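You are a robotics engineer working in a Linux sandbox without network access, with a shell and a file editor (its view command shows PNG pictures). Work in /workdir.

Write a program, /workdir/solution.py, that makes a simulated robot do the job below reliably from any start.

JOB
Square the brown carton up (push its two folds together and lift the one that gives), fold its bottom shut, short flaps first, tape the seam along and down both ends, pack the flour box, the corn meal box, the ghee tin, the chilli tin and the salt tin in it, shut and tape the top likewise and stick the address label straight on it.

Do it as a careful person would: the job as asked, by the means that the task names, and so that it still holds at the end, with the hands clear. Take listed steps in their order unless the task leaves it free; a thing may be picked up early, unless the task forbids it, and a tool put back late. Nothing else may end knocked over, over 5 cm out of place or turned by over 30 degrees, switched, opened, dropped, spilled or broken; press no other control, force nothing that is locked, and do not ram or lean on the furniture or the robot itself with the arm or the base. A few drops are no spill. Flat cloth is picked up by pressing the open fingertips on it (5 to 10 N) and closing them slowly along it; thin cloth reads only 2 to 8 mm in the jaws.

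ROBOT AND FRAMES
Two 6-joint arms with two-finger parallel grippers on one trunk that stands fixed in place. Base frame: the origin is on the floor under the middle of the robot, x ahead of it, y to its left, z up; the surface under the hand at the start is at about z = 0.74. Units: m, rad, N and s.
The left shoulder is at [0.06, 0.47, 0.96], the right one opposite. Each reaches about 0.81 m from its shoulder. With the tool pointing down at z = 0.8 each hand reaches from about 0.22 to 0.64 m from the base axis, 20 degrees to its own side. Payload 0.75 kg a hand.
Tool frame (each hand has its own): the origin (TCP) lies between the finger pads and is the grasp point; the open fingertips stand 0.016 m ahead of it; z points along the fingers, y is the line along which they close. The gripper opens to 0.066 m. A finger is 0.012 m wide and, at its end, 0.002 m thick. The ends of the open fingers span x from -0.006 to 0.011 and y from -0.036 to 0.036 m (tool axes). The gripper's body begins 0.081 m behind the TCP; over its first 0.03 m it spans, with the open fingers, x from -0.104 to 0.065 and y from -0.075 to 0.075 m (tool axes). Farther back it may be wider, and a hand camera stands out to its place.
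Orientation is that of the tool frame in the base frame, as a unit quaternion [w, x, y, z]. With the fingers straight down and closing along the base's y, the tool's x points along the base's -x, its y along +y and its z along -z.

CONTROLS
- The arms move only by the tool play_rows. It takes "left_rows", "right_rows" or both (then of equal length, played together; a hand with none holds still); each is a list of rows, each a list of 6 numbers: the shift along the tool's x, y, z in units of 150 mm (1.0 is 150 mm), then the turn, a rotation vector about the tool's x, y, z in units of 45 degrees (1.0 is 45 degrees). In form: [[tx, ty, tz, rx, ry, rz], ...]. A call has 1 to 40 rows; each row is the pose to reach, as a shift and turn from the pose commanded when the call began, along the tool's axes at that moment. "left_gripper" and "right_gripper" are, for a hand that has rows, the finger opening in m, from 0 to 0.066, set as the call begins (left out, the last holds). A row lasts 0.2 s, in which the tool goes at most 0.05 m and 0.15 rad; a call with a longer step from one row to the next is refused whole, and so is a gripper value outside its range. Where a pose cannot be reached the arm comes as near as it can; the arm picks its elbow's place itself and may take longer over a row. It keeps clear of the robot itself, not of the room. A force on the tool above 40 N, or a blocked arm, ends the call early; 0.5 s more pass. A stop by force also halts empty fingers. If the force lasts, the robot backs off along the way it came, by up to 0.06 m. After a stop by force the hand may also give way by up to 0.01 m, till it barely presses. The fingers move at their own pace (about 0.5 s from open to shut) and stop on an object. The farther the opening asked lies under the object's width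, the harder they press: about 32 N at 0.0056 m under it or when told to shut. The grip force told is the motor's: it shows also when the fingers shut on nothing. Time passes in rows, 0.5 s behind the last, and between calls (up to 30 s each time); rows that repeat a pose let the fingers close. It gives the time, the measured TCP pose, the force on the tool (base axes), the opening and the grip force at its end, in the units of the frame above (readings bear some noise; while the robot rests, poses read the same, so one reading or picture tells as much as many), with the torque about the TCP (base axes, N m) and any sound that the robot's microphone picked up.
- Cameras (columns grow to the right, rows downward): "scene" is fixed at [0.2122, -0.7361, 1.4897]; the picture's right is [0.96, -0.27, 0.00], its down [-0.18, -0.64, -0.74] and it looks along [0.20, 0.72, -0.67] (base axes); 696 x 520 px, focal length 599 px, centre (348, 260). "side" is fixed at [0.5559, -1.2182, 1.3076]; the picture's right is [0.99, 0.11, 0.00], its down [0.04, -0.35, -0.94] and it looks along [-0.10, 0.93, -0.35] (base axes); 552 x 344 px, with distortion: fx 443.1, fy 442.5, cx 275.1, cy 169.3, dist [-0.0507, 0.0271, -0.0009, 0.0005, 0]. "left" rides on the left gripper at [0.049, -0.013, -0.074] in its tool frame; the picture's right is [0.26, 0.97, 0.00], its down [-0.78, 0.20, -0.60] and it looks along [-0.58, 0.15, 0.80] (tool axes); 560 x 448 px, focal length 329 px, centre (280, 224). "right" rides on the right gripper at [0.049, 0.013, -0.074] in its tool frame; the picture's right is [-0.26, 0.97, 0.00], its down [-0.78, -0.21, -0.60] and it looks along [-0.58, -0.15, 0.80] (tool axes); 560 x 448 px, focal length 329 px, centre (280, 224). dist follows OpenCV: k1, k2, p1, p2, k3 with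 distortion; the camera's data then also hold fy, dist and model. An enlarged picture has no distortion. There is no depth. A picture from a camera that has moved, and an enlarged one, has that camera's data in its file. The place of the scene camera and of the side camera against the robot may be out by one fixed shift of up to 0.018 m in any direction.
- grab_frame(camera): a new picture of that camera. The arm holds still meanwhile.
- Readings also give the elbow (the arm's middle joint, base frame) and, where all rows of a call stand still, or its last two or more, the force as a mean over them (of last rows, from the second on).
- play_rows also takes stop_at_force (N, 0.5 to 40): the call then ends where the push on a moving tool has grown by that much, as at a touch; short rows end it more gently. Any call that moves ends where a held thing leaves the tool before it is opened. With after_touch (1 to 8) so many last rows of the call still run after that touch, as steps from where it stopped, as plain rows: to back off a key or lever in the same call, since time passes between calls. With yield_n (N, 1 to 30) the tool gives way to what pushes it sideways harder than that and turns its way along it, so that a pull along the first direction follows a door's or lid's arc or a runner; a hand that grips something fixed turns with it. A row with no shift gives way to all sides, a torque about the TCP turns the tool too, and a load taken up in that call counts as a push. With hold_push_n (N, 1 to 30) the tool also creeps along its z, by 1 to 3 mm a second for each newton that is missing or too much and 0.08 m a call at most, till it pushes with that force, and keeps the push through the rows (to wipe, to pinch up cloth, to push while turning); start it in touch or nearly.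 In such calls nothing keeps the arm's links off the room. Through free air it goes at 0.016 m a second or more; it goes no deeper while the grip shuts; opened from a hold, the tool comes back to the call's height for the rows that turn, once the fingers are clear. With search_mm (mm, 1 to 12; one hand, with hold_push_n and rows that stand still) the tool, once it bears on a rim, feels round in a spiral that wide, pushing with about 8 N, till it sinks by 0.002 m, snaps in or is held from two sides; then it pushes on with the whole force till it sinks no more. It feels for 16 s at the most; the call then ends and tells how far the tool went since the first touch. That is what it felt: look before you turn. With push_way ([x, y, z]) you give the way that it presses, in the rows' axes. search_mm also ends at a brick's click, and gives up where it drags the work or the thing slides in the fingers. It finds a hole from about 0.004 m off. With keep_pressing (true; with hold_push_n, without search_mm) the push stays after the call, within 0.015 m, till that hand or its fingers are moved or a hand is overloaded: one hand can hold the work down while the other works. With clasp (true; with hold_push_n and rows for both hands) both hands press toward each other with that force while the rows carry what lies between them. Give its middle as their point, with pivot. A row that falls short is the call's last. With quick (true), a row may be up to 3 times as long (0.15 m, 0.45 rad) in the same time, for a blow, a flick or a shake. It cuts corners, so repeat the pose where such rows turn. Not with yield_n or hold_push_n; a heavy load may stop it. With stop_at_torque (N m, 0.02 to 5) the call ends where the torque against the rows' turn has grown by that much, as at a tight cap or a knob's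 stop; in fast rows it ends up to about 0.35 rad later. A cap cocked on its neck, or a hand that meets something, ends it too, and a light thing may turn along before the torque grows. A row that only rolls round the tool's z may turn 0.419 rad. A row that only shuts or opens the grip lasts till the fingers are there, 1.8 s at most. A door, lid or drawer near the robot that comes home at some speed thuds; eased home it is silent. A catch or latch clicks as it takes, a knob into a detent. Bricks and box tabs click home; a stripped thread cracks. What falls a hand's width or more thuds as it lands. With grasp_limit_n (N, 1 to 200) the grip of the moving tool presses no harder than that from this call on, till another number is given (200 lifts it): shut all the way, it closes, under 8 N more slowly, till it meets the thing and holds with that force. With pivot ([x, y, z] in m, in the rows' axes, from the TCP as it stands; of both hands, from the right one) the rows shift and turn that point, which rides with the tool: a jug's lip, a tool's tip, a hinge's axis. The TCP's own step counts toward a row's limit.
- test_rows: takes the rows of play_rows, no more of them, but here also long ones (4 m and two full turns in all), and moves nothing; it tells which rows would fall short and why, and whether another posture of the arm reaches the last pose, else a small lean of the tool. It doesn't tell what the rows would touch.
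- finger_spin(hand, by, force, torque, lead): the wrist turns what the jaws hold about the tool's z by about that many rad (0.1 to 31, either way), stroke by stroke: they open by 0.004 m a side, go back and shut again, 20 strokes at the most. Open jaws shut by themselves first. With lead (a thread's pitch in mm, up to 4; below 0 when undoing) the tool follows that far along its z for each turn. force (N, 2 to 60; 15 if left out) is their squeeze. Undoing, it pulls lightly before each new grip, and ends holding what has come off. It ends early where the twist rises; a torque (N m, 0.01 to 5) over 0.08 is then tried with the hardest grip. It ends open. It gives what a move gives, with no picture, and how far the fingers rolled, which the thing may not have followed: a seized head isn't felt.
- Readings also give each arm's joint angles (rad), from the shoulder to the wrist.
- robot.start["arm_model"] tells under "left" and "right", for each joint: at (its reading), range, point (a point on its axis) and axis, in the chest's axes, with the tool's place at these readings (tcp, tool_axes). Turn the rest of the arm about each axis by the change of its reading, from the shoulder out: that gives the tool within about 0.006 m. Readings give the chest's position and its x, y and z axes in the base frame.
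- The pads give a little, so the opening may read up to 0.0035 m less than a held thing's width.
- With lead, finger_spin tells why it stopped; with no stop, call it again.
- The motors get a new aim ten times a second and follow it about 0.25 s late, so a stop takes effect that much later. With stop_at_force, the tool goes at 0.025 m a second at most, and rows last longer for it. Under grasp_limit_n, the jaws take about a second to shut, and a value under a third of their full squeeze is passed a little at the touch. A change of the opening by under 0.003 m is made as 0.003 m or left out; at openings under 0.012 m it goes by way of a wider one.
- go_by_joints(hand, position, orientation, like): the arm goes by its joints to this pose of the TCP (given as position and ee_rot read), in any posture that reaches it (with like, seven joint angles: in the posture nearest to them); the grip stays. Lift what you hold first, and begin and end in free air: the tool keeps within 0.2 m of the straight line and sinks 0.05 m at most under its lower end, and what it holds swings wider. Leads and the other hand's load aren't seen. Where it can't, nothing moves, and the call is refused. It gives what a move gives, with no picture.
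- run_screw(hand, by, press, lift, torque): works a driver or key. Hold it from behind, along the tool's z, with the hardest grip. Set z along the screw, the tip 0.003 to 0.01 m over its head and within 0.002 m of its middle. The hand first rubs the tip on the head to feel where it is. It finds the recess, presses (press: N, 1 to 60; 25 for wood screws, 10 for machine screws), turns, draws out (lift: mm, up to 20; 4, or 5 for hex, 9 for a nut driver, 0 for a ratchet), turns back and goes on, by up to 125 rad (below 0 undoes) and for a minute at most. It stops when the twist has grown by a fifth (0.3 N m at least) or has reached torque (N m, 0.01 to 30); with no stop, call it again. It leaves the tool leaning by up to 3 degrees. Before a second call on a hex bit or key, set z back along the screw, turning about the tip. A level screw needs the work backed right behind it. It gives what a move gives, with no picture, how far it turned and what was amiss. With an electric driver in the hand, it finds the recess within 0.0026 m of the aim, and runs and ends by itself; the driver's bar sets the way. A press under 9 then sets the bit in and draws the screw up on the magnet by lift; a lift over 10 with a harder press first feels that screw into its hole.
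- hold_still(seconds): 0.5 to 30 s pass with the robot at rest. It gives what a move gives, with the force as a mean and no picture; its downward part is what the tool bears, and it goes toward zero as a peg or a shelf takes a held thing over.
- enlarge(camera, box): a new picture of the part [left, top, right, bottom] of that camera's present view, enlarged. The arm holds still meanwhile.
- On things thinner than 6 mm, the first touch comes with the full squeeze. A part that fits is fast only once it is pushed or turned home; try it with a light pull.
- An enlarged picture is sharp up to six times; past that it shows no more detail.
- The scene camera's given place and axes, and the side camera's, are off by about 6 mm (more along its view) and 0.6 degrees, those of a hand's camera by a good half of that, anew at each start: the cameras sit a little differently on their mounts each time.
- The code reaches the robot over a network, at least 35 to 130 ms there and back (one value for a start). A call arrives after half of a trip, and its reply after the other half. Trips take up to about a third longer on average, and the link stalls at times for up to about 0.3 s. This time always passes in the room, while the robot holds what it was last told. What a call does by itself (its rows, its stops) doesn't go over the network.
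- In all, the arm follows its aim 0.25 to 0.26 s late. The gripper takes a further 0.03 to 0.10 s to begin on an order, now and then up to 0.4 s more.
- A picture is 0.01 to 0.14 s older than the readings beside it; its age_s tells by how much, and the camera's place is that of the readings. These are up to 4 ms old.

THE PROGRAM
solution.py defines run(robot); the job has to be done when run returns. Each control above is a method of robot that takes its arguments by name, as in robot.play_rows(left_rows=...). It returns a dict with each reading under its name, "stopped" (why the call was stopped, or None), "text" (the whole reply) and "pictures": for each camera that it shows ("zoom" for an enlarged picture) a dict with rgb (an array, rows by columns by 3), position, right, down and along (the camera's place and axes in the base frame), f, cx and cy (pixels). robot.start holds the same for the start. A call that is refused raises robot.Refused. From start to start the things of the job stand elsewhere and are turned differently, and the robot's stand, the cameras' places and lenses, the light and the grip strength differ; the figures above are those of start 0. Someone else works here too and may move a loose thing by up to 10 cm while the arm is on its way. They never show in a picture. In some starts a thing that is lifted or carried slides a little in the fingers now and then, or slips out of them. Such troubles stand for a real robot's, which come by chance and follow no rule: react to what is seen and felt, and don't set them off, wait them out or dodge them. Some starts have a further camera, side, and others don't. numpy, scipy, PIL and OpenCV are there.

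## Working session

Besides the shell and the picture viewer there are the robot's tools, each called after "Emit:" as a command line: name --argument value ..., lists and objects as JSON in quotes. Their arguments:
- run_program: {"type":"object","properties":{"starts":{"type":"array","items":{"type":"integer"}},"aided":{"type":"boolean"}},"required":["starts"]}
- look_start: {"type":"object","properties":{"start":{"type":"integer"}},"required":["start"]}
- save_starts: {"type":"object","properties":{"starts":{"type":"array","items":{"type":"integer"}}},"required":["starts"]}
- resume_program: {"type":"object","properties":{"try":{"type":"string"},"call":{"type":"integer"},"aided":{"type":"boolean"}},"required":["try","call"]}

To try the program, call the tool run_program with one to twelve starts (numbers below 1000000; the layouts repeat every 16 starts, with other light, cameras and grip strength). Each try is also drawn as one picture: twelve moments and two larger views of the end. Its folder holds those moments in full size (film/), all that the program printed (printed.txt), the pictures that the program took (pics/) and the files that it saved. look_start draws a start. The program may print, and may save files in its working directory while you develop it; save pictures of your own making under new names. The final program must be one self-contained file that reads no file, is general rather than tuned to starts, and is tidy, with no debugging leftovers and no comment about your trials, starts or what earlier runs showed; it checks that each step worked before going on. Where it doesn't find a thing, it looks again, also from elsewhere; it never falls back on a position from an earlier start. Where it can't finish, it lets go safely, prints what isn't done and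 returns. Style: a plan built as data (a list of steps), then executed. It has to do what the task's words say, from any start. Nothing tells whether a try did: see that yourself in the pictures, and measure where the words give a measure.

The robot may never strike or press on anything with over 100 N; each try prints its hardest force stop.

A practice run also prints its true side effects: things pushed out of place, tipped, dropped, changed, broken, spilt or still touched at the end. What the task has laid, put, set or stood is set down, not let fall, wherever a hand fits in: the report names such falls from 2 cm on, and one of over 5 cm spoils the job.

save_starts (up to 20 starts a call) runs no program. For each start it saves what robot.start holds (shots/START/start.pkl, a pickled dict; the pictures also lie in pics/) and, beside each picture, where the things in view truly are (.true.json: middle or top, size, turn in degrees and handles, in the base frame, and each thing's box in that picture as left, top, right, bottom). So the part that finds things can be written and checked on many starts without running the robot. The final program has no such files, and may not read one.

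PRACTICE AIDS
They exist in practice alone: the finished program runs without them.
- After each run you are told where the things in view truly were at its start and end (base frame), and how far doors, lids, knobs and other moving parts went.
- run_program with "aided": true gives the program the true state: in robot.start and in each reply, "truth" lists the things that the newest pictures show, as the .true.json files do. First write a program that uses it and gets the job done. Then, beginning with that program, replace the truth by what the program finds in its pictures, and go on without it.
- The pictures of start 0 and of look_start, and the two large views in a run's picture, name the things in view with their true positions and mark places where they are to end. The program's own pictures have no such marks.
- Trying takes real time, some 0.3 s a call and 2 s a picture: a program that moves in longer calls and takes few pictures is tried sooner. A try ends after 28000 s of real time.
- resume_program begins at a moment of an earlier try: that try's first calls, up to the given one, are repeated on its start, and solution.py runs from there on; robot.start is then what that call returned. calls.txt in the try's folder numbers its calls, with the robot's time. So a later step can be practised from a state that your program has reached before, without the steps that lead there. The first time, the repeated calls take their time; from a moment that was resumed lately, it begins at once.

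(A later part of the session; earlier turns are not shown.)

View /tmp/a.png

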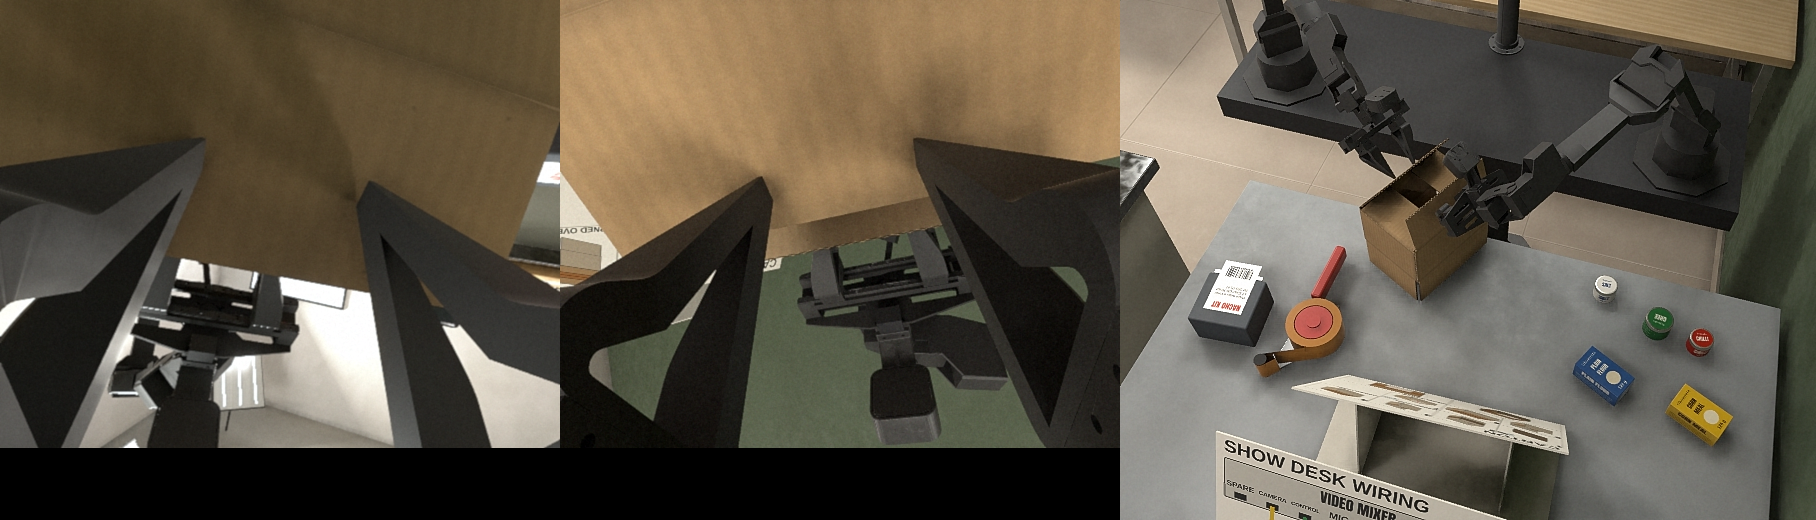

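```bash
cd /workdir/dev && wc -l *.py && cat j2.py
```

```text
    41 c1.py
   423 core.py
   153 dbg.py
    39 dry.py
    24 dryhook.py
     4 ed.py
  2178 final_v1.py
     5 head.py
   259 j0.py
   223 j1.py
   293 j2.py
   260 j3.py
   133 j4.py
    69 j5.py
    31 mont.py
    14 off.py
    17 p1.py
    68 plan.py
   193 poses.py
     9 probe.py
    17 recal.py
    22 topv.py
    28 ut.py
    11 v1.py
    17 v2.py
     8 v3.py
    17 v4.py
     7 v5.py
     3 v6.py
   311 vis.py
    38 vt.py
  4915 total


# ---------------------------------------------------------------- squaring the carton up

def choose_sites(job):
    """Choose where the standing box is to be for each part of the job."""
    sites = job.sites
    sites["bottom"] = site(job, TAPING[HIGH], range(155, 171, 5), level([job.near + 0.14, 0.02, TABLE], rad(155)))
    sites["shutting"] = site(job, SHUTTING, [90], sites["bottom"])
    sites["packing"] = site(job, PACKING, range(135, 171, 5), sites["bottom"])
    sites["top"] = site(job, TAPING[LOW], range(135, 171, 5), sites["packing"])
    sites["label"] = site(job, LABELLING, range(135, 171, 5), sites["top"])


def make_room(job):
    """Choose where each part of the job is done, and set aside the goods that stand in the way."""
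    job.sites["squaring"] = job.box if ready_to_square(job) else site(job, SQUARING, range(-97, -82, 7), job.box)
    choose_sites(job)
    names = in_the_way(job)
    for name in names:
        taken, box = room_needed(job)
        set_aside(job, name, taken[taken[:, 2] < TABLE + 0.06], box)
    if names:
        measure(job, lying_flat(job.box))


def room_needed(job):
    """Points that the carton and the left hand will take up in squaring it, and the rim of the open box in packing it."""
    sites = job.sites
    return (np.vstack([at(C, SQUARING.outline) for C in sliding_way(job, job.box, sites["squaring"])]
                      + [at(sites["squaring"], hand_points(SQUARING.left)), at(sites["shutting"], rim_points(0.26, 0.3))]),
            at(sites["packing"], rim_points(0.33, 0.27)))


def in_the_way(job, margin=0.015):
    """The goods that stand too near the room needed, from left to right."""
    taken, box = room_needed(job)
    return [name for name in sorted(GOODS, key=lambda name: -job.spots[name][1, 3])
            if clearance(taken, discs(job, [name])) < margin
            or np.linalg.norm(box - job.spots[name][:3, 3], axis=1).min() < 0.075 + margin]


def ready_to_square(job):
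    return suits(job, SQUARING, job.box) and abs(wrap(yaw_of(job.box) + math.pi / 2)) < rad(13)


def sliding_way(job, F, goal):
    """Frames from F to goal on which the flat carton stays off the table's far part."""
    way = [blend(F, goal, s) for s in np.linspace(0, 1, 9)]
    return [shifted(C, min(0, job.far + 0.003 - at(C, FLAT)[..., 0].max()) * X) for C in way]


def slide_flat(job):
    """Slide and turn the flat carton, with both hands pressing on it, to where it can be squared up."""
    for _ in range(6):
        F, goal = job.box, job.sites["squaring"]
        if ready_to_square(job):
            return
        turn = np.clip(wrap(yaw_of(goal) - yaw_of(F)), -1.2, 1.2)
        way = sliding_way(job, F, level(goal[:3, 3], yaw_of(F) + turn))
        across = F[:3, :3].T @ heading(math.pi / 2 - turn / 2)

        def hand(arm, C, z=0.0):
            p = at(C, np.clip(0.13 * arm.side * across - 0.03 * F[0, :3], [-0.14, -0.09, 0], [0.14, 0.09, 0])) + (0.008 + z) * UP
            out = (p - arm.shoulder) * [1, 1, 0]
            return tip(p, axes(slant(np.interp(np.linalg.norm(out), [0.55, 0.7], [12, 36]), unit(out)), x=-out))

        for arm in job.arms:
            job.ready(arm, [hand(arm, F, 0.13)] + [hand(arm, C) for C in way])
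        job.move({arm: hand(arm, F, 0.025) for arm in job.arms}, grips={job.L: 0, job.R: 0})
        job.settle(*job.arms)
        job.move({arm: hand(arm, F) for arm in job.arms}, pushes={arm: -6 * UP for arm in job.arms}, step=0.01)
        drag = {arm: 2.5 * unit(hand(arm, way[-1])[:3, 3] - hand(arm, way[-2])[:3, 3] + 1e-6) - 6 * UP for arm in job.arms}
        job.move({arm: [hand(arm, C) for C in way[1:]] for arm in job.arms}, pushes=drag, step=0.012, rest=1)
        brief("slid")  #D
        job.move({arm: hand(arm, way[-1], 0.015) for arm in job.arms}, step=0.008)
        job.move({arm: hand(arm, way[-1], 0.15) for arm in job.arms}, grips={job.L: 0.066, job.R: 0.066})
        measure(job, lying_flat(way[-1]))
    if margins(job, SQUARING, [job.box]).min() < -0.012:
        raise Trouble("the flat carton could not be slid to a clear place")


def lift_fold(job, lean):
    """Push the folds together, lift the one that gives and lead it up till the walls stand. Returns whether they do."""
    L, R, F = job.L, job.R, job.box
    ex = F[:3, 0]
    left, right = lambda *how: F @ behind_fold(*how), lambda angle, out=0, up=0: F @ on_fold(angle, out, up, lean)
    span = lambda: np.linalg.norm(R.tips - L.tips)

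    def lead(angles, force, down, step=0.01):
        low = angles[0] < 20
        stopped = job.move({L: [left(a) for a in angles], R: [right(a) for a in angles]}, step=step, rest=int(low),
                           pushes={L: force * ex - 1.5 * low * UP, R: -force * ex - down * UP})
        brief(f"to{angles[-1]} span={mm(span())} slack={mm((R.lag - L.lag) @ ex)}")  #D
        return not stopped and (R.lag - L.lag) @ ex < 0.022

    job.ready(L, [left(2, 0.01, 0.12), left(2), left(90)])
    job.ready(R, [right(2, 0.007, 0.12), right(2), right(94), right(137)])
    job.move({L: left(2, 0.01, 0.015), R: right(2, 0.007, 0.015)}, grips={L: 0.04, R: HOOK})
    job.settle(L, R)
    job.move({L: left(2, 0.008), R: right(2, 0.007)}, pushes={L: -1.5 * UP, R: -2 * UP}, step=0.008, rest=1)
    held, flat = lead([2], 8, 1.5, 0.008), span()
    lever = max(abs(np.cross(arm.tips - arm.points[0], ex)[2]) for arm in job.arms)
    if held and lead([10], min(17, 6.9 / lever), 0, 0.006) and lead([25, 35], 7, 2):
        if span() > flat - 0.004:
            lead([2], 4, 0)
        elif lead([45], 5, 3) and lead([58, 70, 80, 92], 4, 5):
            return True
    job.move({arm: shifted(arm.aim, -0.025 * arm.side * ex) for arm in job.arms}, step=0.008)
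    job.move({arm: shifted(arm.aim, 0.18 * UP) for arm in job.arms})
    return False


def break_in(job):
    """Lead the lifted fold on past square and hold it there, so that the walls stay standing."""
    L, R, F = job.L, job.R, job.box
    ex = F[:3, 0]
    job.move({R: F @ on_fold(94)}, pushes={R: -4 * ex - 8 * UP}, rest=1)
    brief("press")  #D
    job.move({L: [shifted(L.aim, -0.03 * ex + 0.04 * UP), shifted(L.aim, -0.14 * ex + 0.2 * UP)]})
    job.move({R: [F @ on_fold(a) for a in np.linspace(94, 137, 6)]}, pushes={R: -6 * UP}, step=0.008)
    brief("over")  #D
    job.wait(8)
    job.move({R: [F @ on_fold(a) for a in np.linspace(137, 94, 6)]}, pushes={R: -3 * UP}, step=0.008)
    brief("back")  #D
    job.move({R: [shifted(R.aim, 0.03 * ex + 0.012 * UP), shifted(R.aim, 0.05 * ex + 0.08 * UP)]}, step=0.012)
    brief("free")  #D


def squared(job):
    return job.stance == "tube" and abs(job.shear) < rad(28)


def square_up(job):
    slide_flat(job)
    F = job.box
    lifted = lift_fold(job, (13, 18, 10, 22, 15)[job.attempt])
    if lifted:
        break_in(job)
    job.move({}, grips={job.L: 0.066, job.R: 0.066})
    measure(job, lying_open(shifted(F, 0.08 * F[:3, 0]), 0.2) if lifted else lying_open(F, rad(88)))


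# ---------------------------------------------------------------- turning and moving the box

def tumbling(E, goal, middle):
    """Frames on which the box turns about its middle from E to goal, just off the table."""
    corners = slab([0, 0, middle], [0.217, 0.157, 2 * middle])
    way = [blend(E @ pose(middle * UP), goal @ pose(middle * UP), s) @ pose(-middle * UP) for s in np.linspace(0, 1, 7)]
    return [shifted(C, (TABLE + 0.018 - at(C, corners)[:, 2].min()) * UP) for C in way] + [goal]


def carry_by_flap(job, arm, H, way):
    """Pinch a flap, with the tool at H in the box's frame, and lead the box through the frames of way."""
    poses = [C @ H for C in way]
    job.ready(arm, [shifted(backed(poses[0], 0.075), 0.06 * UP), backed(poses[0], 0.07)] + poses)
    job.move({arm: backed(poses[0], 0.065)}, grips={arm: 0.055})
    job.settle(arm)
    job.move({arm: poses[0]}, step=0.015)
    job.move({}, grips={arm: 0}, rest=3, grasp_limit_n=200)
    brief("pinch", arm.name[0].upper())  #D
    held = 0.0006 < arm.gap < 0.007 and not job.move({arm: poses[1:-1]}, step=0.015, turn=0.08)
    brief("over", arm.name[0].upper())  #D
    if held:
        job.move({arm: poses[-1]}, step=0.008, rest=1)
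        brief("down", arm.name[0].upper())  #D
    job.move({}, grips={arm: 0.035}, rest=2)
    job.move({arm: [backed(arm.aim, 0.07), shifted(backed(arm.aim, 0.08), 0.04 * UP)]}, step=0.02)
    job.move({}, grips={arm: 0.066})
    return held


def clasp(job, hand, way, gap, force=6):
    """Take the box between both hands, at hand(side, away) in its frame, and lead it through the frames of way."""
    arms = job.arms
    hands = lambda C, away=0: {arm: C @ hand(arm.side, away) for arm in arms}
    squeeze = lambda C: {arm: force * (hands(C)[arm] - hands(C, 1)[arm])[:3, 3] for arm in arms}
    for arm in arms:
        beside = hands(way[0], 0.035)[arm]
        job.ready(arm, [shifted(beside, 0.12 * UP), beside] + [hands(C)[arm] for C in way])
    job.move(hands(way[0], 0.03), grips={arm: gap for arm in arms})
    job.settle(*arms)
    stopped = job.move(hands(way[0]), pushes=squeeze(way[0]), step=0.01)
    brief("clasp")  #D
    held = not stopped and sum(arm.lag @ arm.push / force for arm in arms) > -0.014
    if held:
        job.move({arm: [hands(C)[arm] for C in way[1:-1]] for arm in arms}, pushes=squeeze(way[-1]), step=0.015, turn=0.08)
        brief("over")  #D
        job.move(hands(way[-1]), pushes=squeeze(way[-1]), step=0.008, turn=0.08)
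        brief("down")  #D
    C = way[-1 if held else 0]
    job.move(hands(C, 0.015), step=0.006)
    job.move(hands(C, 0.045))
    job.move({arm: shifted(arm.aim, (TABLE + 0.27 - arm.aim[2, 3]) * UP) for arm in arms})
    job.move({}, grips={arm: 0.066 for arm in arms})
    return held


def likeliest_first(worked, after, before):
    return (after, before) if worked else (before, after)


def stand_up(job):
    """Turn the tube square to the robot and stand it on its top flaps, so that its bottom is up."""
    if not squared(job):
        square_up(job)
    goal = job.sites["shutting"]
    E, turned = job.box @ lying(job.shear), level(job.box[:3, 3], -math.pi / 2) @ lying(job.shear)
    held = clasp(job, at_tube, [E, shifted(E, 0.018 * UP)] + tumbling(turned, goal, 0.1275), 0.042)
    measure(job, *likeliest_first(held, standing(goal, 0, 0, False), lying_open(job.box, job.shear)))


def well_placed(job, goal, work):
    """Whether the box leaves room for the work, or nearly as much as it would at goal."""
    here, best = margins(job, work, [job.box, goal]).min(0)
    return here > min(best - 0.008, 0) and abs(wrap(yaw_of(job.box) - yaw_of(goal))) < rad(9)


def bring_to(job, name, work, rise, carry):
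    """Bring the box to the site of this name unless it is near enough; carry leads it through frames this high over the table."""
    goal = job.sites[name]
    for _ in range(3):
        B = job.box
        if well_placed(job, goal, work):
            return
        way = [B] + [shifted(blend(B, goal, s), rise * UP) for s in np.linspace(0, 1, 5)] + [goal]
        measure_box(job, goal if carry(way) else B, job.flaps[:2].mean(), job.flaps[2:].mean())
    if margins(job, work, [job.box]).min() < -0.02:
        raise Trouble("the box could not be brought to a good place")


def shift_open_box(job, name, work):
    """Carry the box, bottom up, by a long flap."""
    bring_to(job, name, work, 0.012, lambda way: carry_by_flap(job, job.L, ON_LONG_FLAP, way))


def shift_box(job, name, work):
    """Move the box between both hands; packed, it takes a firmer hold."""
    hand = lambda side, away: at_side(side, away, 0.065 if job.upright else 0.135)
    bring_to(job, name, work, 0 if job.upright else 0.008, lambda way: clasp(job, hand, way, 0.066, 13 if job.packed else 6))


# ---------------------------------------------------------------- flaps

def follow(job, arms, stages, place, normal, force=None):
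    """Lead hands through stages (angle, more force), each pushing along its normal with what it takes to keep up."""
    force = force or {arm: 0.0 for arm in arms}
    for angle, more in stages:
        n = {arm: normal(arm, angle) for arm in arms}
        if job.move({arm: place(arm, angle) for arm in arms}, pushes={arm: (force[arm] + more) * n[arm] for arm in arms}, step=0.012):
            raise Trouble("a hand was stopped at a flap")
        for arm in arms:
            force[arm] = np.clip(force[arm] + more + 0.8 * (arm.lag @ n[arm]) / arm.give(n[arm]), 0, 14)
        state(f"{angle} " + " ".join(f"{force[arm]:.1f} {mm(arm.lag)}" for arm in arms)) if VERBOSE or (angle, more) == stages[-1] else 0  #D
    return force


def inward(B, kind):
    """The way to push a flap shut, by hand and angle."""
    return lambda arm, a: B[:3, :3] @ -(math.cos(rad(max(a, 0))) * outward(kind, arm.side) + math.sin(rad(max(a, 0))) * UP)


FOLDING = [(0, 1), (8, 4), (16, 1), (25, 0), (35, 0), (48, 0), (62, 0), (76, 0), (90, 0)]


def fold_bottom(job, kind, beyond, hold):
    """Fold a pair of the bottom's flaps in and on through the angles beyond, and hold them there for some seconds."""
    B, arms = job.box, job.arms
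    place = lambda arm, angle, off=0.005: B @ bottom_flap(kind, arm.side, angle, off)
    for arm in arms:
        job.ready(arm, [shifted(place(arm, 0, 0.035), 0.05 * UP)] + [place(arm, a) for a in [0, 45, 90] + beyond])
    job.move({arm: place(arm, 0, 0.03) for arm in arms}, grips={arm: 0.05 * (kind == "long") for arm in arms})
    job.settle(*arms)
    follow(job, arms, FOLDING + [(a, 0) for a in beyond], place, inward(B, kind))
    job.wait(hold)
    back = [(120, 0.005), (90, 0.005), (80, 0.03)] if kind == "short" else [(60, 0.005), (30, 0.02), (10, 0.035)]
    job.move({arm: [place(arm, *way) for way in back] for arm in arms}, step=0.02)
    job.move({arm: shifted(arm.aim, (TABLE + 0.29 - arm.tips[2]) * UP) for arm in arms})
    job.move({}, grips={arm: 0.066 for arm in arms})
    state("off")  #D


def fold_bottom_short(job):
    shift_open_box(job, "shutting", SHUTTING)
    fold_bottom(job, "short", [105, 120, 135, 150], 10)
    measure_box(job, job.box, 0, 88)


def fold_bottom_long(job):
    if abs(job.flaps[0]) < 15:
        shift_open_box(job, "bottom", TAPING[HIGH])
    fold_bottom(job, "long", [90], 6)
    measure_box(job, job.box, 48, 88)
```

```bash
cd /workdir/dev && cat core.py poses.py
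```

```text
import collections
import contextlib
import copy
import itertools
import math

import cv2
import numpy as np
from scipy.ndimage import map_coordinates
from scipy.spatial.transform import Rotation

rad = math.radians
X, Y, UP = np.eye(3)
TABLE = 0.74
TIP = 0.016


class Trouble(Exception):
    """A step did not work and cannot be mended."""


# ---------------------------------------------------------------- geometry

def unit(v):
    v = np.asarray(v, float)
    return v / np.linalg.norm(v)


def heading(angle):
    return np.array([math.cos(angle), math.sin(angle), 0.0])


def wrap(angle, period=2 * math.pi):
    return (angle + period / 2) % period - period / 2


def rotm(axis, angle):
    x, y, z = unit(axis)
    K = np.array([[0, -z, y], [z, 0, -x], [-y, x, 0]])
    return np.eye(3) + math.sin(angle) * K + (1 - math.cos(angle)) * K @ K


def rotvec(R):
    return Rotation.from_matrix(R).as_rotvec()


def pose(p, R=None):
    T = np.eye(4)
    T[:3, 3] = p
    if R is not None:
        T[:3, :3] = R
    return T


def level(p, yaw):
    return pose(p, rotm(UP, yaw))


def inv(T):
    return pose(-T[:3, :3].T @ T[:3, 3], T[:3, :3].T)


def at(T, p):
    return np.asarray(p, float) @ T[:3, :3].T + T[:3, 3]


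def axes(z, y=None, x=None):
    """The rotation with this z axis whose y (or x) axis lies nearest to the one given."""
    z = unit(z)
    if y is not None:
        y = unit(np.asarray(y, float) - z * np.dot(y, z))
        return np.column_stack([np.cross(y, z), y, z])
    x = unit(np.asarray(x, float) - z * np.dot(x, z))
    return np.column_stack([x, np.cross(z, x), z])


def slant(degrees, toward):
    """The direction that leans so far from straight down toward a level one."""
    return -UP * math.cos(rad(degrees)) + np.asarray(toward) * math.sin(rad(degrees))


def tip(p, R):
    """The tool pose whose fingertips stand at p."""
    return pose(np.asarray(p, float) - TIP * R[:, 2], R)


def shifted(T, d):
    return pose(T[:3, 3] + np.asarray(d, float), T[:3, :3])


def backed(T, d):
    return shifted(T, -d * T[:3, 2])


def swung(T, point, axis, angle):
    R = rotm(axis, angle)
    return pose(point + R @ (T[:3, 3] - point), R @ T[:3, :3])


def blend(A, B, s):
    turn = Rotation.from_rotvec(s * rotvec(A[:3, :3].T @ B[:3, :3])).as_matrix()
    return pose(A[:3, 3] + s * (B[:3, 3] - A[:3, 3]), A[:3, :3] @ turn)


def carried(T, A, B):
    """T, shifted and turned on the spot as much as it takes from A to B."""
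    return pose(T[:3, 3] + B[:3, 3] - A[:3, 3], B[:3, :3] @ A[:3, :3].T @ T[:3, :3])


def twist(v):
    return pose(v[3:], Rotation.from_rotvec(v[:3]).as_matrix())


def yaw_of(T):
    return math.atan2(T[1, 0], T[0, 0])


def apart(A, B):
    return np.linalg.norm(A[:3, 3] - B[:3, 3]), np.linalg.norm(rotvec(A[:3, :3].T @ B[:3, :3]))


def camera_pose(picture):
    return pose(picture["position"], np.column_stack([picture[k] for k in ("right", "down", "along")]))


# ---------------------------------------------------------------- the arms

REACH, FULL_REACH, ELBOW_ROOM = 0.585, 0.599, 0.05
JOINTS = [0, 1, 3, 4, 5, 6]
STIFFNESS = np.array([65.0, 300, 300, 30, 80, 13])
HAND = np.array([[0, 0.036, TIP], [0, -0.036, TIP], [0, 0.075, -0.078], [0, -0.075, -0.078], [0.066, 0, -0.075],
                 [-0.11, 0, -0.10], [-0.11, 0, -0.145], [0.04, 0, -0.2], [-0.04, 0, -0.2]])


class Arm:
    """One arm: its kinematics, its readings, where it is meant to be (aim) and what it was told (cmd)."""

    def __init__(self, name, start):
        model, chest = start["arm_model"][name], np.array(start["chest position"])
        self.name = name
        self.side = 1 if name == "left" else -1
        self.zero = np.array(model["at"])[JOINTS]
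        self.limits = np.array(model["range"])[JOINTS]
        self.points = np.array(model["point"])[JOINTS] + chest
        self.axes = np.array([unit(model["axis"][i]) for i in JOINTS])
        R = np.array(model["tool_axes"]).T
        self.home = pose(np.array(model["tcp"]) + chest, axes(R[:, 2], y=R[:, 1]))
        self.shoulder = self.points[1]
        self.wall = abs(self.shoulder[1]) + 0.15
        self.offset, self.lens = np.zeros(6), np.zeros(6)
        self.park = pose([0.33, 0.33 * self.side, 1.03], axes(-UP, y=Y))
        self.hold(None)
        self.read(start)
        self.rebase()
        self.mount = inv(self.reading) @ camera_pose(start["pictures"][name])

    def read(self, reply):
        n = self.name
        w, x, y, z = reply[n + "_ee_rot"]
        self.reading = pose(reply[n + "_position"], Rotation.from_quat([x, y, z, w]).as_matrix())
        self.q = np.array(reply[n + "_joint angles"])[JOINTS]
        self.T = self.corrected(self.reading, self.q, self.offset)
        self.gap = reply[n + "_finger_gap"]

    def corrected(self, T, q, offset):
        """Where the tool is when it reads T at the joint readings q, if these are out by offset."""
        return carried(T, self.fk(q - self.offset)[0], self.fk(q - self.offset + offset)[0])

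    def calibrate(self, offset, lens):
        """Take over by how much the joints' readings and the place of the hand's camera are out."""
        self.aim = carried(self.aim, self.fk(self.q_aim)[0], self.fk(self.q_aim - self.offset + offset)[0])
        self.offset, self.lens = offset, lens
        self.T = self.corrected(self.reading, self.q, offset)

    def hold(self, weight, middle=(0, 0, 0), contact=(0, 0, TIP)):
        """Note what the hand carries: its weight (N), its middle and the point that it pushes with (tool frame)."""
        self.burden, self.contact = (weight or 0.0, np.array(middle, float)), np.array(contact, float)

    def rebase(self):
        """Begin anew from where the arm is, as the robot does after a stop."""
        self.aim, self.cmd = self.T, self.reading
        self.q_aim = self.ik(self.T, self.q)[0]
        self.slack, self.push, self.trim = np.zeros(6), np.zeros(3), np.zeros(3)

    @property
    def tips(self):
        return at(self.T, [0, 0, TIP])

    @property
    def lag(self):
        """How far the fingertips are short of their aim."""
        return at(self.aim, [0, 0, TIP]) - self.tips

    def fk(self, q):
        R, t = np.eye(3), np.zeros(3)
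        points, lines = np.empty((6, 3)), np.empty((6, 3))
        for i in range(6):
            points[i], lines[i] = R @ self.points[i] + t, R @ self.axes[i]
            R = R @ rotm(self.axes[i], q[i] + self.offset[i] - self.zero[i])
            t = points[i] - R @ self.points[i]
        return pose(t, R) @ self.home, points, lines

    def ik(self, T, q, rounds=40):
        q = np.array(q, float)
        for _ in range(rounds):
            F, points, lines = self.fk(q)
            e = np.r_[T[:3, 3] - F[:3, 3], 0.2 * rotvec(T[:3, :3] @ F[:3, :3].T)]
            if np.linalg.norm(e) < 1e-4:
                break
            J = np.vstack([np.cross(lines, F[:3, 3] - points).T, 0.2 * lines.T])
            d = J.T @ np.linalg.solve(J @ J.T + 1e-4 * np.eye(6), e)
            q = np.clip(q + d * min(1, 0.4 / np.abs(d).max()), self.limits[:, 0], self.limits[:, 1])
        return q, np.linalg.norm(e)

    def postures(self, T):
        """The joint angles, elbow up, that reach T."""
        found = []
        for roll in (-2.2, -0.7, 0.7, 2.2):
            for bend in (-1.0, 1.0):
                for spin in (-1.6, 1.6):
                    q, miss = self.ik(T, [0.6, 0.3, 1.5, roll, bend, spin], 25)
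                    if miss < 3e-4 and all(np.abs(q - other).max() > 0.1 for other in found):
                        found.append(q)
        return found

    def room(self, q, poses):
        """How far (rad) the joints stay from their limits and from a stretched wrist along poses; -1 if out of reach."""
        least, T = 1.0, self.fk(q)[0]
        for goal in poses:
            d, a = apart(T, goal)
            n = max(1, math.ceil(max(d / 0.04, a / 0.15)))
            for i in range(n):
                nxt, miss = self.ik(blend(T, goal, (i + 1) / n), q, 12)
                if miss > 3e-4 or np.abs(nxt - q).max() > 0.7:
                    return -1.0
                q = nxt
                least = min(least, (q - self.limits[:, 0]).min(), (self.limits[:, 1] - q).min(), abs(q[4]))
            T = goal
        return least

    def route(self, q_goal):
        """Joint angles by which the wrist turns evenly to q_goal while no part of the hand sinks on the way."""
        ends = self.aim, self.fk(q_goal)[0]
        lowest = [at(T, HAND)[:, 2].min() for T in ends]
        n = math.ceil(max(apart(*ends)[0] / 0.035, np.abs(q_goal - self.q_aim).max() / 0.1, 1))
        way = []
        for s in np.arange(1, n) / n:
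            q = self.q_aim + s * (q_goal - self.q_aim)
            for _ in range(8):
                F, points, lines = self.fk(q)
                e = blend(*ends, s)[:3, 3] - F[:3, 3]
                e[2] = lowest[0] + s * (lowest[1] - lowest[0]) - at(F, HAND)[:, 2].min()
                e = self.drawn_in(shifted(F, e), 1.0)[:3, 3] - F[:3, 3]
                J = np.cross(lines[:3], F[:3, 3] - points[:3]).T
                q[:3] += np.clip(J.T @ np.linalg.solve(J @ J.T + 2e-3 * np.eye(3), e), -0.2, 0.2)
                q[2] = np.clip(q[2], 0.6, 2.8)
            way.append(q)
        return way + [q_goal]

    def span(self, T):
        """How far the wrist is from the shoulder with the tool at T."""
        return np.linalg.norm(at(T, [0, 0, -0.2]) - self.shoulder)

    def elbow_out(self, T):
        """How far the elbow, if it folds back, stands out to the left of the shoulder with the tool at T."""
        d = at(T, [0, 0, -0.2]) - self.shoulder
        rise = math.atan2(d[2], math.hypot(*d[:2])) + math.acos(min(np.linalg.norm(d) / 0.606, 1))
        return 0.306 * min(math.cos(rise), 0) * unit(d[:2])[1]

    def drawn_in(self, T, reach=FULL_REACH):
        """T, shifted level as far as it takes to bring the wrist within reach and to keep hand and elbow off the wall."""
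        T = shifted(T, min(self.wall - np.interp(T[2, 3], [0.82, 0.9], [0, 0.02]) - at(T, HAND)[:, 1].max(), 0) * Y)
        d = at(T, [0, 0, -0.2]) - self.shoulder
        out = unit(d * [1, 1, 0])
        while self.elbow_out(T) > ELBOW_ROOM:
            T = shifted(T, 0.002 * out)
        return shifted(T, min(math.sqrt(max(reach ** 2 - d[2] ** 2, 0)) - d @ out, 0) * out)

    def gaze(self, eye, target, down=-UP):
        """The tool pose that puts the hand's camera at eye, with target in its picture above the fingers."""
        return pose(eye, axes(np.asarray(target) - eye, y=down) @ rotm(X, -0.2)) @ inv(self.mount)

    def give(self, way):
        """How far (m) the fingertips yield along way for each newton along it."""
        F, points, lines = self.fk(self.q_aim)
        return float(((np.cross(lines, at(F, self.contact) - points) @ way) ** 2 / STIFFNESS).sum())

    def advance(self, T, push):
        """Aim at T with this push at the fingertips; returns the pose to command, which leads by the joints' give."""
        q, _ = self.ik(shifted(T, self.trim), self.q_aim)
        F, points, lines = self.fk(q)
        lever = np.cross(lines[1], points[4] - points[1])[2]
        low = np.array([-0.003, min(0.068 * lever, -0.008), -0.016, -0.003, -0.004, -0.004])
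        high = np.array([0.003, 0.010 * lever, 0.0, 0.003, 0.004, 0.004])
        give = np.cross(lines, at(F, self.contact) - points) / STIFFNESS[:, None]
        sag = np.cross(lines, at(F, self.burden[1]) - points)[:, 2] * self.burden[0] / STIFFNESS
        self.slack = np.clip(self.slack + 3 * (q - self.q_aim) + 4 * give @ (push - self.push), low, high)
        self.aim, self.q_aim, self.push = T, q, push
        if self.side > 0: watch_wall(points[2], T)  #D
        return carried(shifted(T, self.trim), F, self.fk(q - self.offset + self.slack + sag + give @ push)[0])


class Bot:
    """Moves both arms through absolute poses."""

    def __init__(self, robot):
        self.robot = robot
        self.last, self.sounds = robot.start, ""
        self.L, self.R = Arm("left", robot.start), Arm("right", robot.start)
        self.arms = (self.L, self.R)

    def took(self, reply):
        self.last = reply
        self.sounds += str(reply.get("heard") or "") + " "
        for arm in self.arms:
            arm.read(reply)
        return reply

    def listen(self):
        """What has been heard since the last time."""
        sounds, self.sounds = self.sounds, ""
        return sounds

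    def tell(self, arm, T, q):
        """Command the pose T outright, in the posture q."""
        x, y, z, w = Rotation.from_matrix(T[:3, :3]).as_quat()
        like = np.insert(q, 2, 0.0).tolist()
        try:
            self.took(self.robot.go_by_joints(hand=arm.name, position=T[:3, 3].tolist(), orientation=[w, x, y, z], like=like))
        except self.robot.Refused:
            log("      REFUSED", sys.exc_info()[1])  #D
            return False
        arm.cmd = T
        return not self.last["stopped"]

    def anchor(self, arm):
        """Make the arm's command the one that keeps it where it is, after it has fallen short."""
        log("      ANCHOR", arm.name, mm(arm.lag))  #D
        slack = arm.slack
        arm.rebase()
        arm.slack = slack
        arm.cmd = arm.advance(arm.aim, arm.push)
        self.tell(arm, arm.cmd, arm.q)

    def change_posture(self, arm, q_goal):
        """Go to q_goal by rows, but by the joints where the wrist passes through its stretched position."""
        log("      route", arm.name, arm.q_aim.round(2), q_goal.round(2)) if VERBOSE else 0  #D
        way, side = arm.route(q_goal), np.sign(arm.q_aim[4])
        before = [q for q in way if q[4] * side > 0.25 or q_goal[4] * side > 0]
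        after = [q for q in way[len(before):] if q[4] * side < -0.25] or way[len(before):][-1:]
        if before and self.move({arm: [arm.fk(q)[0] for q in before]}, step=0.04, turn=0.14):
            return
        if after:
            arm.q_aim = after[0]
            if not self.tell(arm, arm.advance(arm.fk(after[0])[0], arm.push), after[0]):
                return self.anchor(arm)
            self.move({arm: [arm.fk(q)[0] for q in after]}, step=0.04, turn=0.14)

    def ready(self, arm, poses):
        """Take the arm through free air to the first of poses, in a posture from which it can follow the others."""
        arm.trim, poses = np.zeros(3), [arm.drawn_in(T) for T in poses]
        for attempt in range(3):
            if attempt and arm.tips[2] < TABLE + 0.2:
                self.move({arm: shifted(arm.aim, 0.06 * UP)})
            if arm.room(arm.q_aim, poses) > 0.15:
                self.move({arm: poses[0]}, step=0.04, turn=0.13)
            else:
                scored = [(min(arm.room(q, poses), 0.3) - 0.03 * np.abs(q - arm.q).sum(), tuple(q)) for q in arm.postures(poses[0])]
                if not scored or max(scored)[0] < -0.5:
                    break
                self.change_posture(arm, np.array(max(scored)[1]))
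            if apart(arm.T, arm.aim)[0] > 0.025:
                self.anchor(arm)
            arm.q_aim = arm.ik(arm.aim, arm.q)[0]
            if apart(arm.aim, poses[0])[0] < 0.001 and arm.room(arm.q_aim, poses) > 0:
                return
        raise Trouble(f"the {arm.name} arm cannot reach its work")

    def settle(self, *arms):
        """Make up, in the moves that follow, for how far these hands rest from their aims in free air."""
        for arm in arms:
            arm.trim = np.clip(arm.trim + arm.lag, -0.02, 0.02)

    def move(self, ways, grips=None, pushes=None, step=0.03, turn=0.11, rest=0, **options):
        """Take each arm in ways through its poses, together. Returns why it was stopped, or None."""
        grips, pushes = grips or {}, pushes or {}
        ways = {arm: [arm.drawn_in(T) for T in np.reshape(w, (-1, 4, 4))] for arm, w in ways.items()}
        for arm in list(grips) + list(pushes):
            ways.setdefault(arm, [arm.aim])
        legs = max(len(w) for w in ways.values())
        ways = {arm: [arm.aim] + w + [w[-1]] * (legs - len(w)) for arm, w in ways.items()}
        aims = {arm: [] for arm in ways}
        for i in range(legs):
            spans = [apart(w[i], w[i + 1]) for w in ways.values()]
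            n = max(1, *(math.ceil(max(d / step, a / turn)) for d, a in spans))
            for arm, w in ways.items():
                aims[arm] += [arm.drawn_in(blend(w[i], w[i + 1], (j + 1) / n)) for j in range(n)]
        cmds = {}
        for arm, poses in aims.items():
            first, last = arm.push, np.asarray(pushes.get(arm, np.zeros(3)), float)
            cmds[arm] = [arm.cmd] + [arm.advance(T, first + (last - first) * (j + 1) / len(poses)) for j, T in enumerate(poses)]
        rows = {arm: [] for arm in ways}
        for i in range(len(next(iter(aims.values())))):
            spans = [apart(c[i], c[i + 1]) for c in cmds.values()]
            n = max(1, *(math.ceil(max(d / min(0.048, step + 0.008), a / 0.145)) for d, a in spans))
            for arm, c in cmds.items():
                rows[arm] += [blend(c[i], c[i + 1], (j + 1) / n) for j in range(n)]
        for arm in rows:
            rows[arm] += rows[arm][-1:] * rest
        for i in range(0, len(next(iter(rows.values()))), 40):
            call = dict(options)
            for arm, poses in rows.items():
                steps = [inv(arm.cmd) @ T for T in poses[i:i + 40]]
                call[arm.name + "_rows"] = [np.r_[D[:3, 3] / 0.15, rotvec(D[:3, :3]) / (math.pi / 4)].tolist() for D in steps]
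                arm.cmd = poses[i:i + 40][-1]
                if i == 0 and arm in grips:
                    call[arm.name + "_gripper"] = float(grips[arm])
            stopped = self.took(self.robot.play_rows(**call))["stopped"]
            if stopped or "out of reach" in self.last["text"]:
                for arm in rows:
                    (Arm.rebase if stopped else self.anchor)(arm)
                return stopped or "out of reach"
        return None


# ---------------------------------------------------------------- where the hands go on the carton
#
# The flat carton's frame has x toward the fold that gives. The box's frame stands on the table, with x along the
# seam toward its near end and y toward the right arm. Flap angles are in degrees from upright, inward.

HIGH, LOW = 0.1788, 0.105
ROLLER = np.array([0.141, -0.050, 0.0])
LABEL_ASIDE = 0.031
HOOK = 0.016


def folds_shift(angle):
    """How far the flat carton is pushed along by the time its short walls have risen to this angle."""
    return 0.1425 * (1 - math.cos(rad(min(angle, 90)))) * np.interp(angle, [25, 60], [0, 1])


def behind_fold(angle, out=0.0, up=0.0):
    """The left hand behind the fold that stays down, with the short walls at this angle."""
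    z, lean = np.interp(angle, [25, 35, 88], [0.003, 0.005, 0.011]), np.interp(angle, [35, 88], [14, 48])
    return tip([folds_shift(angle) - 0.185 - out, 0, z + up], axes(slant(lean, X), x=-X))


def on_fold(angle, out=0.0, up=0.0, lean=13):
    """The right hand with one fingertip at the hinge of the fold that gives and the other on top of it."""
    lean = np.interp(angle, [10, 45, 100, 137], [lean, 30, 30, 15])
    across = slant(90 + lean, -X)
    hinge = np.array([0.03 + folds_shift(angle) + SHORT * math.cos(rad(angle)) + out, 0, BOARD + SHORT * math.sin(rad(angle)) + up])
    return tip(hinge + HOOK / 2 * across, axes(slant(lean, -X), y=across))


def at_tube(side, away):
    """A hand against a short wall of the open tube, where it is well above the table before and after standing it up."""
    up = unit(UP - Y)
    return tip([side * (0.1086 + away), -0.04, 0.145], axes(-side * X - 0.25 * up, x=-up))


def by_flap(out, top, angle, radius, off):
    """The point at radius from a flap's hinge and off its outer face; out is the way that its wall faces."""
    t, short = rad(angle), abs(out[0]) > 0.5
    hinge = (top - 0.006) * UP + LONG / 2 * out if short else (top - 0.0025) * UP + SHORT / 2 * out
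    return hinge + radius * (math.cos(t) * UP - math.sin(t) * out) + off * (math.sin(t) * UP + math.cos(t) * out)


def outward(kind, side):
    return side * X if kind == "short" else -side * Y


def bottom_flap(kind, side, angle, off=0.005):
    """A hand on the outside of a bottom flap."""
    out = outward(kind, side)
    if kind == "short":
        R = axes(slant(np.interp(angle, [0, 60, 90, 130], [35, 30, 15, 8]), -out), y=X)
        return tip(by_flap(out, HIGH, angle, np.interp(angle, [0, 90, 130], [0.06, 0.047, 0.04]), off), R)
    return tip(by_flap(out, HIGH, angle, np.interp(angle, [30, 90], [0.064, 0.05]), off), axes(slant(50, -out), x=out))


def top_hand(kind, side, angle):
    """How a hand is turned, and how far it keeps aside, at a top flap."""
    out = outward(kind, side)
    if kind == "long":
        return axes(slant(np.interp(angle, [-12, 20, 70], [0, 20, 28]), -out), x=out), 0.032 * side * X
    if side > 0:
        return axes(slant(np.interp(angle, [-12, 10, 120], [5, 25, 15]), -X), x=-Y), -0.01 * Y
    return axes(unit(slant(22, -Y) + 0.1 * X), x=Y), -0.01 * Y


def top_flap(kind, side, angle, off=0.005):
    """A hand on the outside of a top flap."""
    out, (R, aside) = outward(kind, side), top_hand(kind, side, angle)
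    if angle > 0:
        return tip(by_flap(out, LOW, angle, np.interp(angle, [30, 90], [0.062, 0.05 if kind == "long" else 0.045]), off) + aside, R)
    return tip(by_flap(out, LOW, angle, FLAP, 0) - 0.019 * UP + (off + 0.003) * out + aside, R)


def inside_flap(kind, side, angle, off=0.004):
    """A hand on the inside of a top flap."""
    out, (R, aside) = outward(kind, side), top_hand(kind, side, 20)
    if kind == "long":
        R, aside = axes(slant(28, -out), x=out), 0 * X
        off += max(0, 0.017 * math.tan(rad(28 + angle)))
    return tip(by_flap(out, LOW, angle, np.interp(-angle, [90, 125], [0.06, 0.055]), -off) + aside, R)


def over_seam(top, z, s=0.035):
    """The left hand astride the seam, on both long flaps."""
    return tip([s, 0, top + z], axes(slant(20, -X), x=X))


def beside_seam(top, z):
    """The left hand on its own side of the lid, out of the gun's way."""
    return tip([0, -0.05, top + z], axes(slant(48, Y), x=-Y))


def presser(yaw, s, z):
    """The left hand with its fingertips on the far short flap and its body over the near one; yaw is the box's."""
    toward = heading(rad(146) - yaw + math.pi)
    return tip([s, -0.055, LOW - 0.006 + z], axes(slant(46, toward), x=np.cross(toward, UP)))


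def at_side(side, away, z):
    """A hand that comes from above against a long wall."""
    return tip([0, -side * (0.0816 + away), z], axes(slant(30, side * Y), x=-side * Y))


def at_wall(side, away):
    """A hand that lies level against a long wall while the bottom is up."""
    T = tip([0, -side * (0.0786 + away), 0], axes(slant(87, side * Y), x=-UP))
    return shifted(swung(T, np.zeros(3), Y, rad(45)), [0.035, 0, 0.145])


def on_gun(lean, x, z):
    """The right hand on the handle, in the frame of the gun: x toward the roller, z through the roll's hub."""
    return tip([x, -0.0167, z], axes(slant(lean, X), y=-Y))


def gun_at(top, s, z, pitch, yaw=0, aside=0, tilt=11):
    """The gun with its roller at s along the seam and z over the lid, its handle pitched toward the near end and tilted right."""
    R = rotm(X, -rad(tilt)) @ rotm(UP, rad(yaw)) @ rotm(Y, rad(pitch)) @ np.column_stack([-UP, -X, Y])
    return pose(np.array([s, aside, top + z]) - R @ ROLLER, R)


def on_far_end(z, off=0.0):
    return -0.122 - off, z, np.interp(z, [-0.06, -0.01], [-4, 4]), 0, 0.004


def on_seam(s, off=0.0):
    return s, 0.016 + off, 11, 0, -0.002


def on_near_end(z, off=0.0):
    return 0.124 + off, z, 55, 12, -0.002, 6


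def laying(angle, z=0.0):
    """The right hand with the label's near end, while its far end is on the lid and it slopes at this angle."""
    return tip([-0.057 + 0.104 * math.cos(rad(angle)), LABEL_ASIDE, LOW + 0.104 * math.sin(rad(angle)) + z], axes(slant(48, -X), y=-UP))


def on_lid(s, z, aside=0.0):
    """A hand that presses on the label."""
    return tip([s, LABEL_ASIDE + aside, LOW + z], axes(slant(12, -Y), x=Y))


def both_hands(poses):
    return poses(1), poses(-1)


def lying(shear):
    """The box's frame, in that of the open tube, such that its short walls are where the hands take the tube's."""
    R = np.column_stack([-X, -UP, -Y])
    return pose([0.04 * math.tan(shear), 0, 0.0786 * math.cos(shear)] - R @ [0, 0, 0.1275], R)


def on_end(angle, height):
    """The box's frame, in the one that it had bottom up, when tipped over its far end with its middle at this height."""
    return pose(height * UP, rotm(Y, -rad(angle))) @ pose(-0.1 * UP)


def grip_of(name, lean):
    """The tool's pose on one of the goods, whose x axis points to the wrist's side."""
    return tip([0, 0, THINGS[name].size[2] - 0.019], axes(slant(lean, -X), x=X))


ON_LONG_FLAP = tip([0, -0.0768, HIGH + 0.045], axes(slant(35, -X), y=-Y))
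ON_SHORT_FLAP = tip([0.105, 0, 0.03], axes(-slant(35, Y), y=-X))
ON_LABEL = tip([-0.047, 0, 0], axes(slant(52, X), y=-UP))
OVER_FEEDER = tip([-0.035, 0, 0.16], axes(slant(82, X), y=-UP))
OVERTURNED = pose(HIGH * UP, rotm(Y, math.pi))
ON_HANDLE, SAGGED = on_gun(16, -0.042, -0.012), on_gun(54.5, -0.036, -0.009)
BEFORE_THE_FAR_END = (-0.15, 0.05, 8, 0, 0.035)
GUN_PLACES = [BEFORE_THE_FAR_END, on_far_end(-0.07, 0.015), on_far_end(-0.01), (-0.124, 0.022, 8), on_seam(-0.086, 0.016),
              on_seam(0.116, 0.008), on_near_end(0.02, 0.008), on_near_end(-0.046, 0.018)]
SLOTS = [(level([-0.058, 0.031, 0.0072], rad(-40)), 15), (level([-0.058, -0.035, 0.0072], rad(40)), 15),
         (level([-0.008, 0, 0.0072], 0), 15), (level([0.053, 0, 0.0072], rad(90)), 0), (level([0.053, 0, 0.0492], rad(90)), 0)]

SQUARING = Work([behind_fold(2, 0.01), behind_fold(90), shifted(lying(0) @ at_tube(1, 0.035), 0.07 * X)],
                [on_fold(2, 0.007), on_fold(94), on_fold(137), shifted(lying(0) @ at_tube(-1, 0.035), 0.07 * X)],
                rim_points(0.36, 0.26), 0.085)
SHUTTING = Work(*both_hands(lambda side: [bottom_flap("short", side, a) for a in (0, 90, 150)]
                            + [at_tube(side, 0.04)] + [ON_LONG_FLAP] * (side > 0)),
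                rim_points(0.22, 0.17), 0.09)
TAPING = {top: Work([over_seam(top, 0.06), beside_seam(top, 0)], [gun_at(top, *place) @ SAGGED for place in GUN_PLACES],
                    np.vstack([rim_points(0.217, 0.157), [-0.2, 0, top]]), 0.055, True) for top in (HIGH, LOW)}
TAPING[HIGH].left.extend([bottom_flap("long", 1, 90), at_wall(1, 0.035), on_end(90, 0.1086) @ at_wall(1, 0.02)])
TAPING[HIGH].right.extend([bottom_flap("long", -1, 90), at_wall(-1, 0.045), on_end(90, 0.1086) @ at_wall(-1, 0.04)])
PACKING = Work(*both_hands(lambda side: [place(kind, side, a) for kind in ("long", "short")
                                         for place, a in ((inside_flap, 0), (inside_flap, -102), (top_flap, -55), (top_flap, 90))]
                           + [shifted(F @ grip_of("ghee tin", lean), 0.13 * UP) for F, lean in SLOTS if side > 0]
                           + [OVERTURNED @ ON_SHORT_FLAP] * (side < 0)),
               np.vstack([rim_points(0.217, 0.157), rim_points(0.37, 0.15, 0.085), rim_points(0.21, 0.31, 0.085)]), 0.075)
LABELLING = Work([], [laying(50, 0.05), laying(0), on_lid(-0.05, 0.03), on_lid(0.05, 0.03)], rim_points(0.217, 0.157), 0.05)
```

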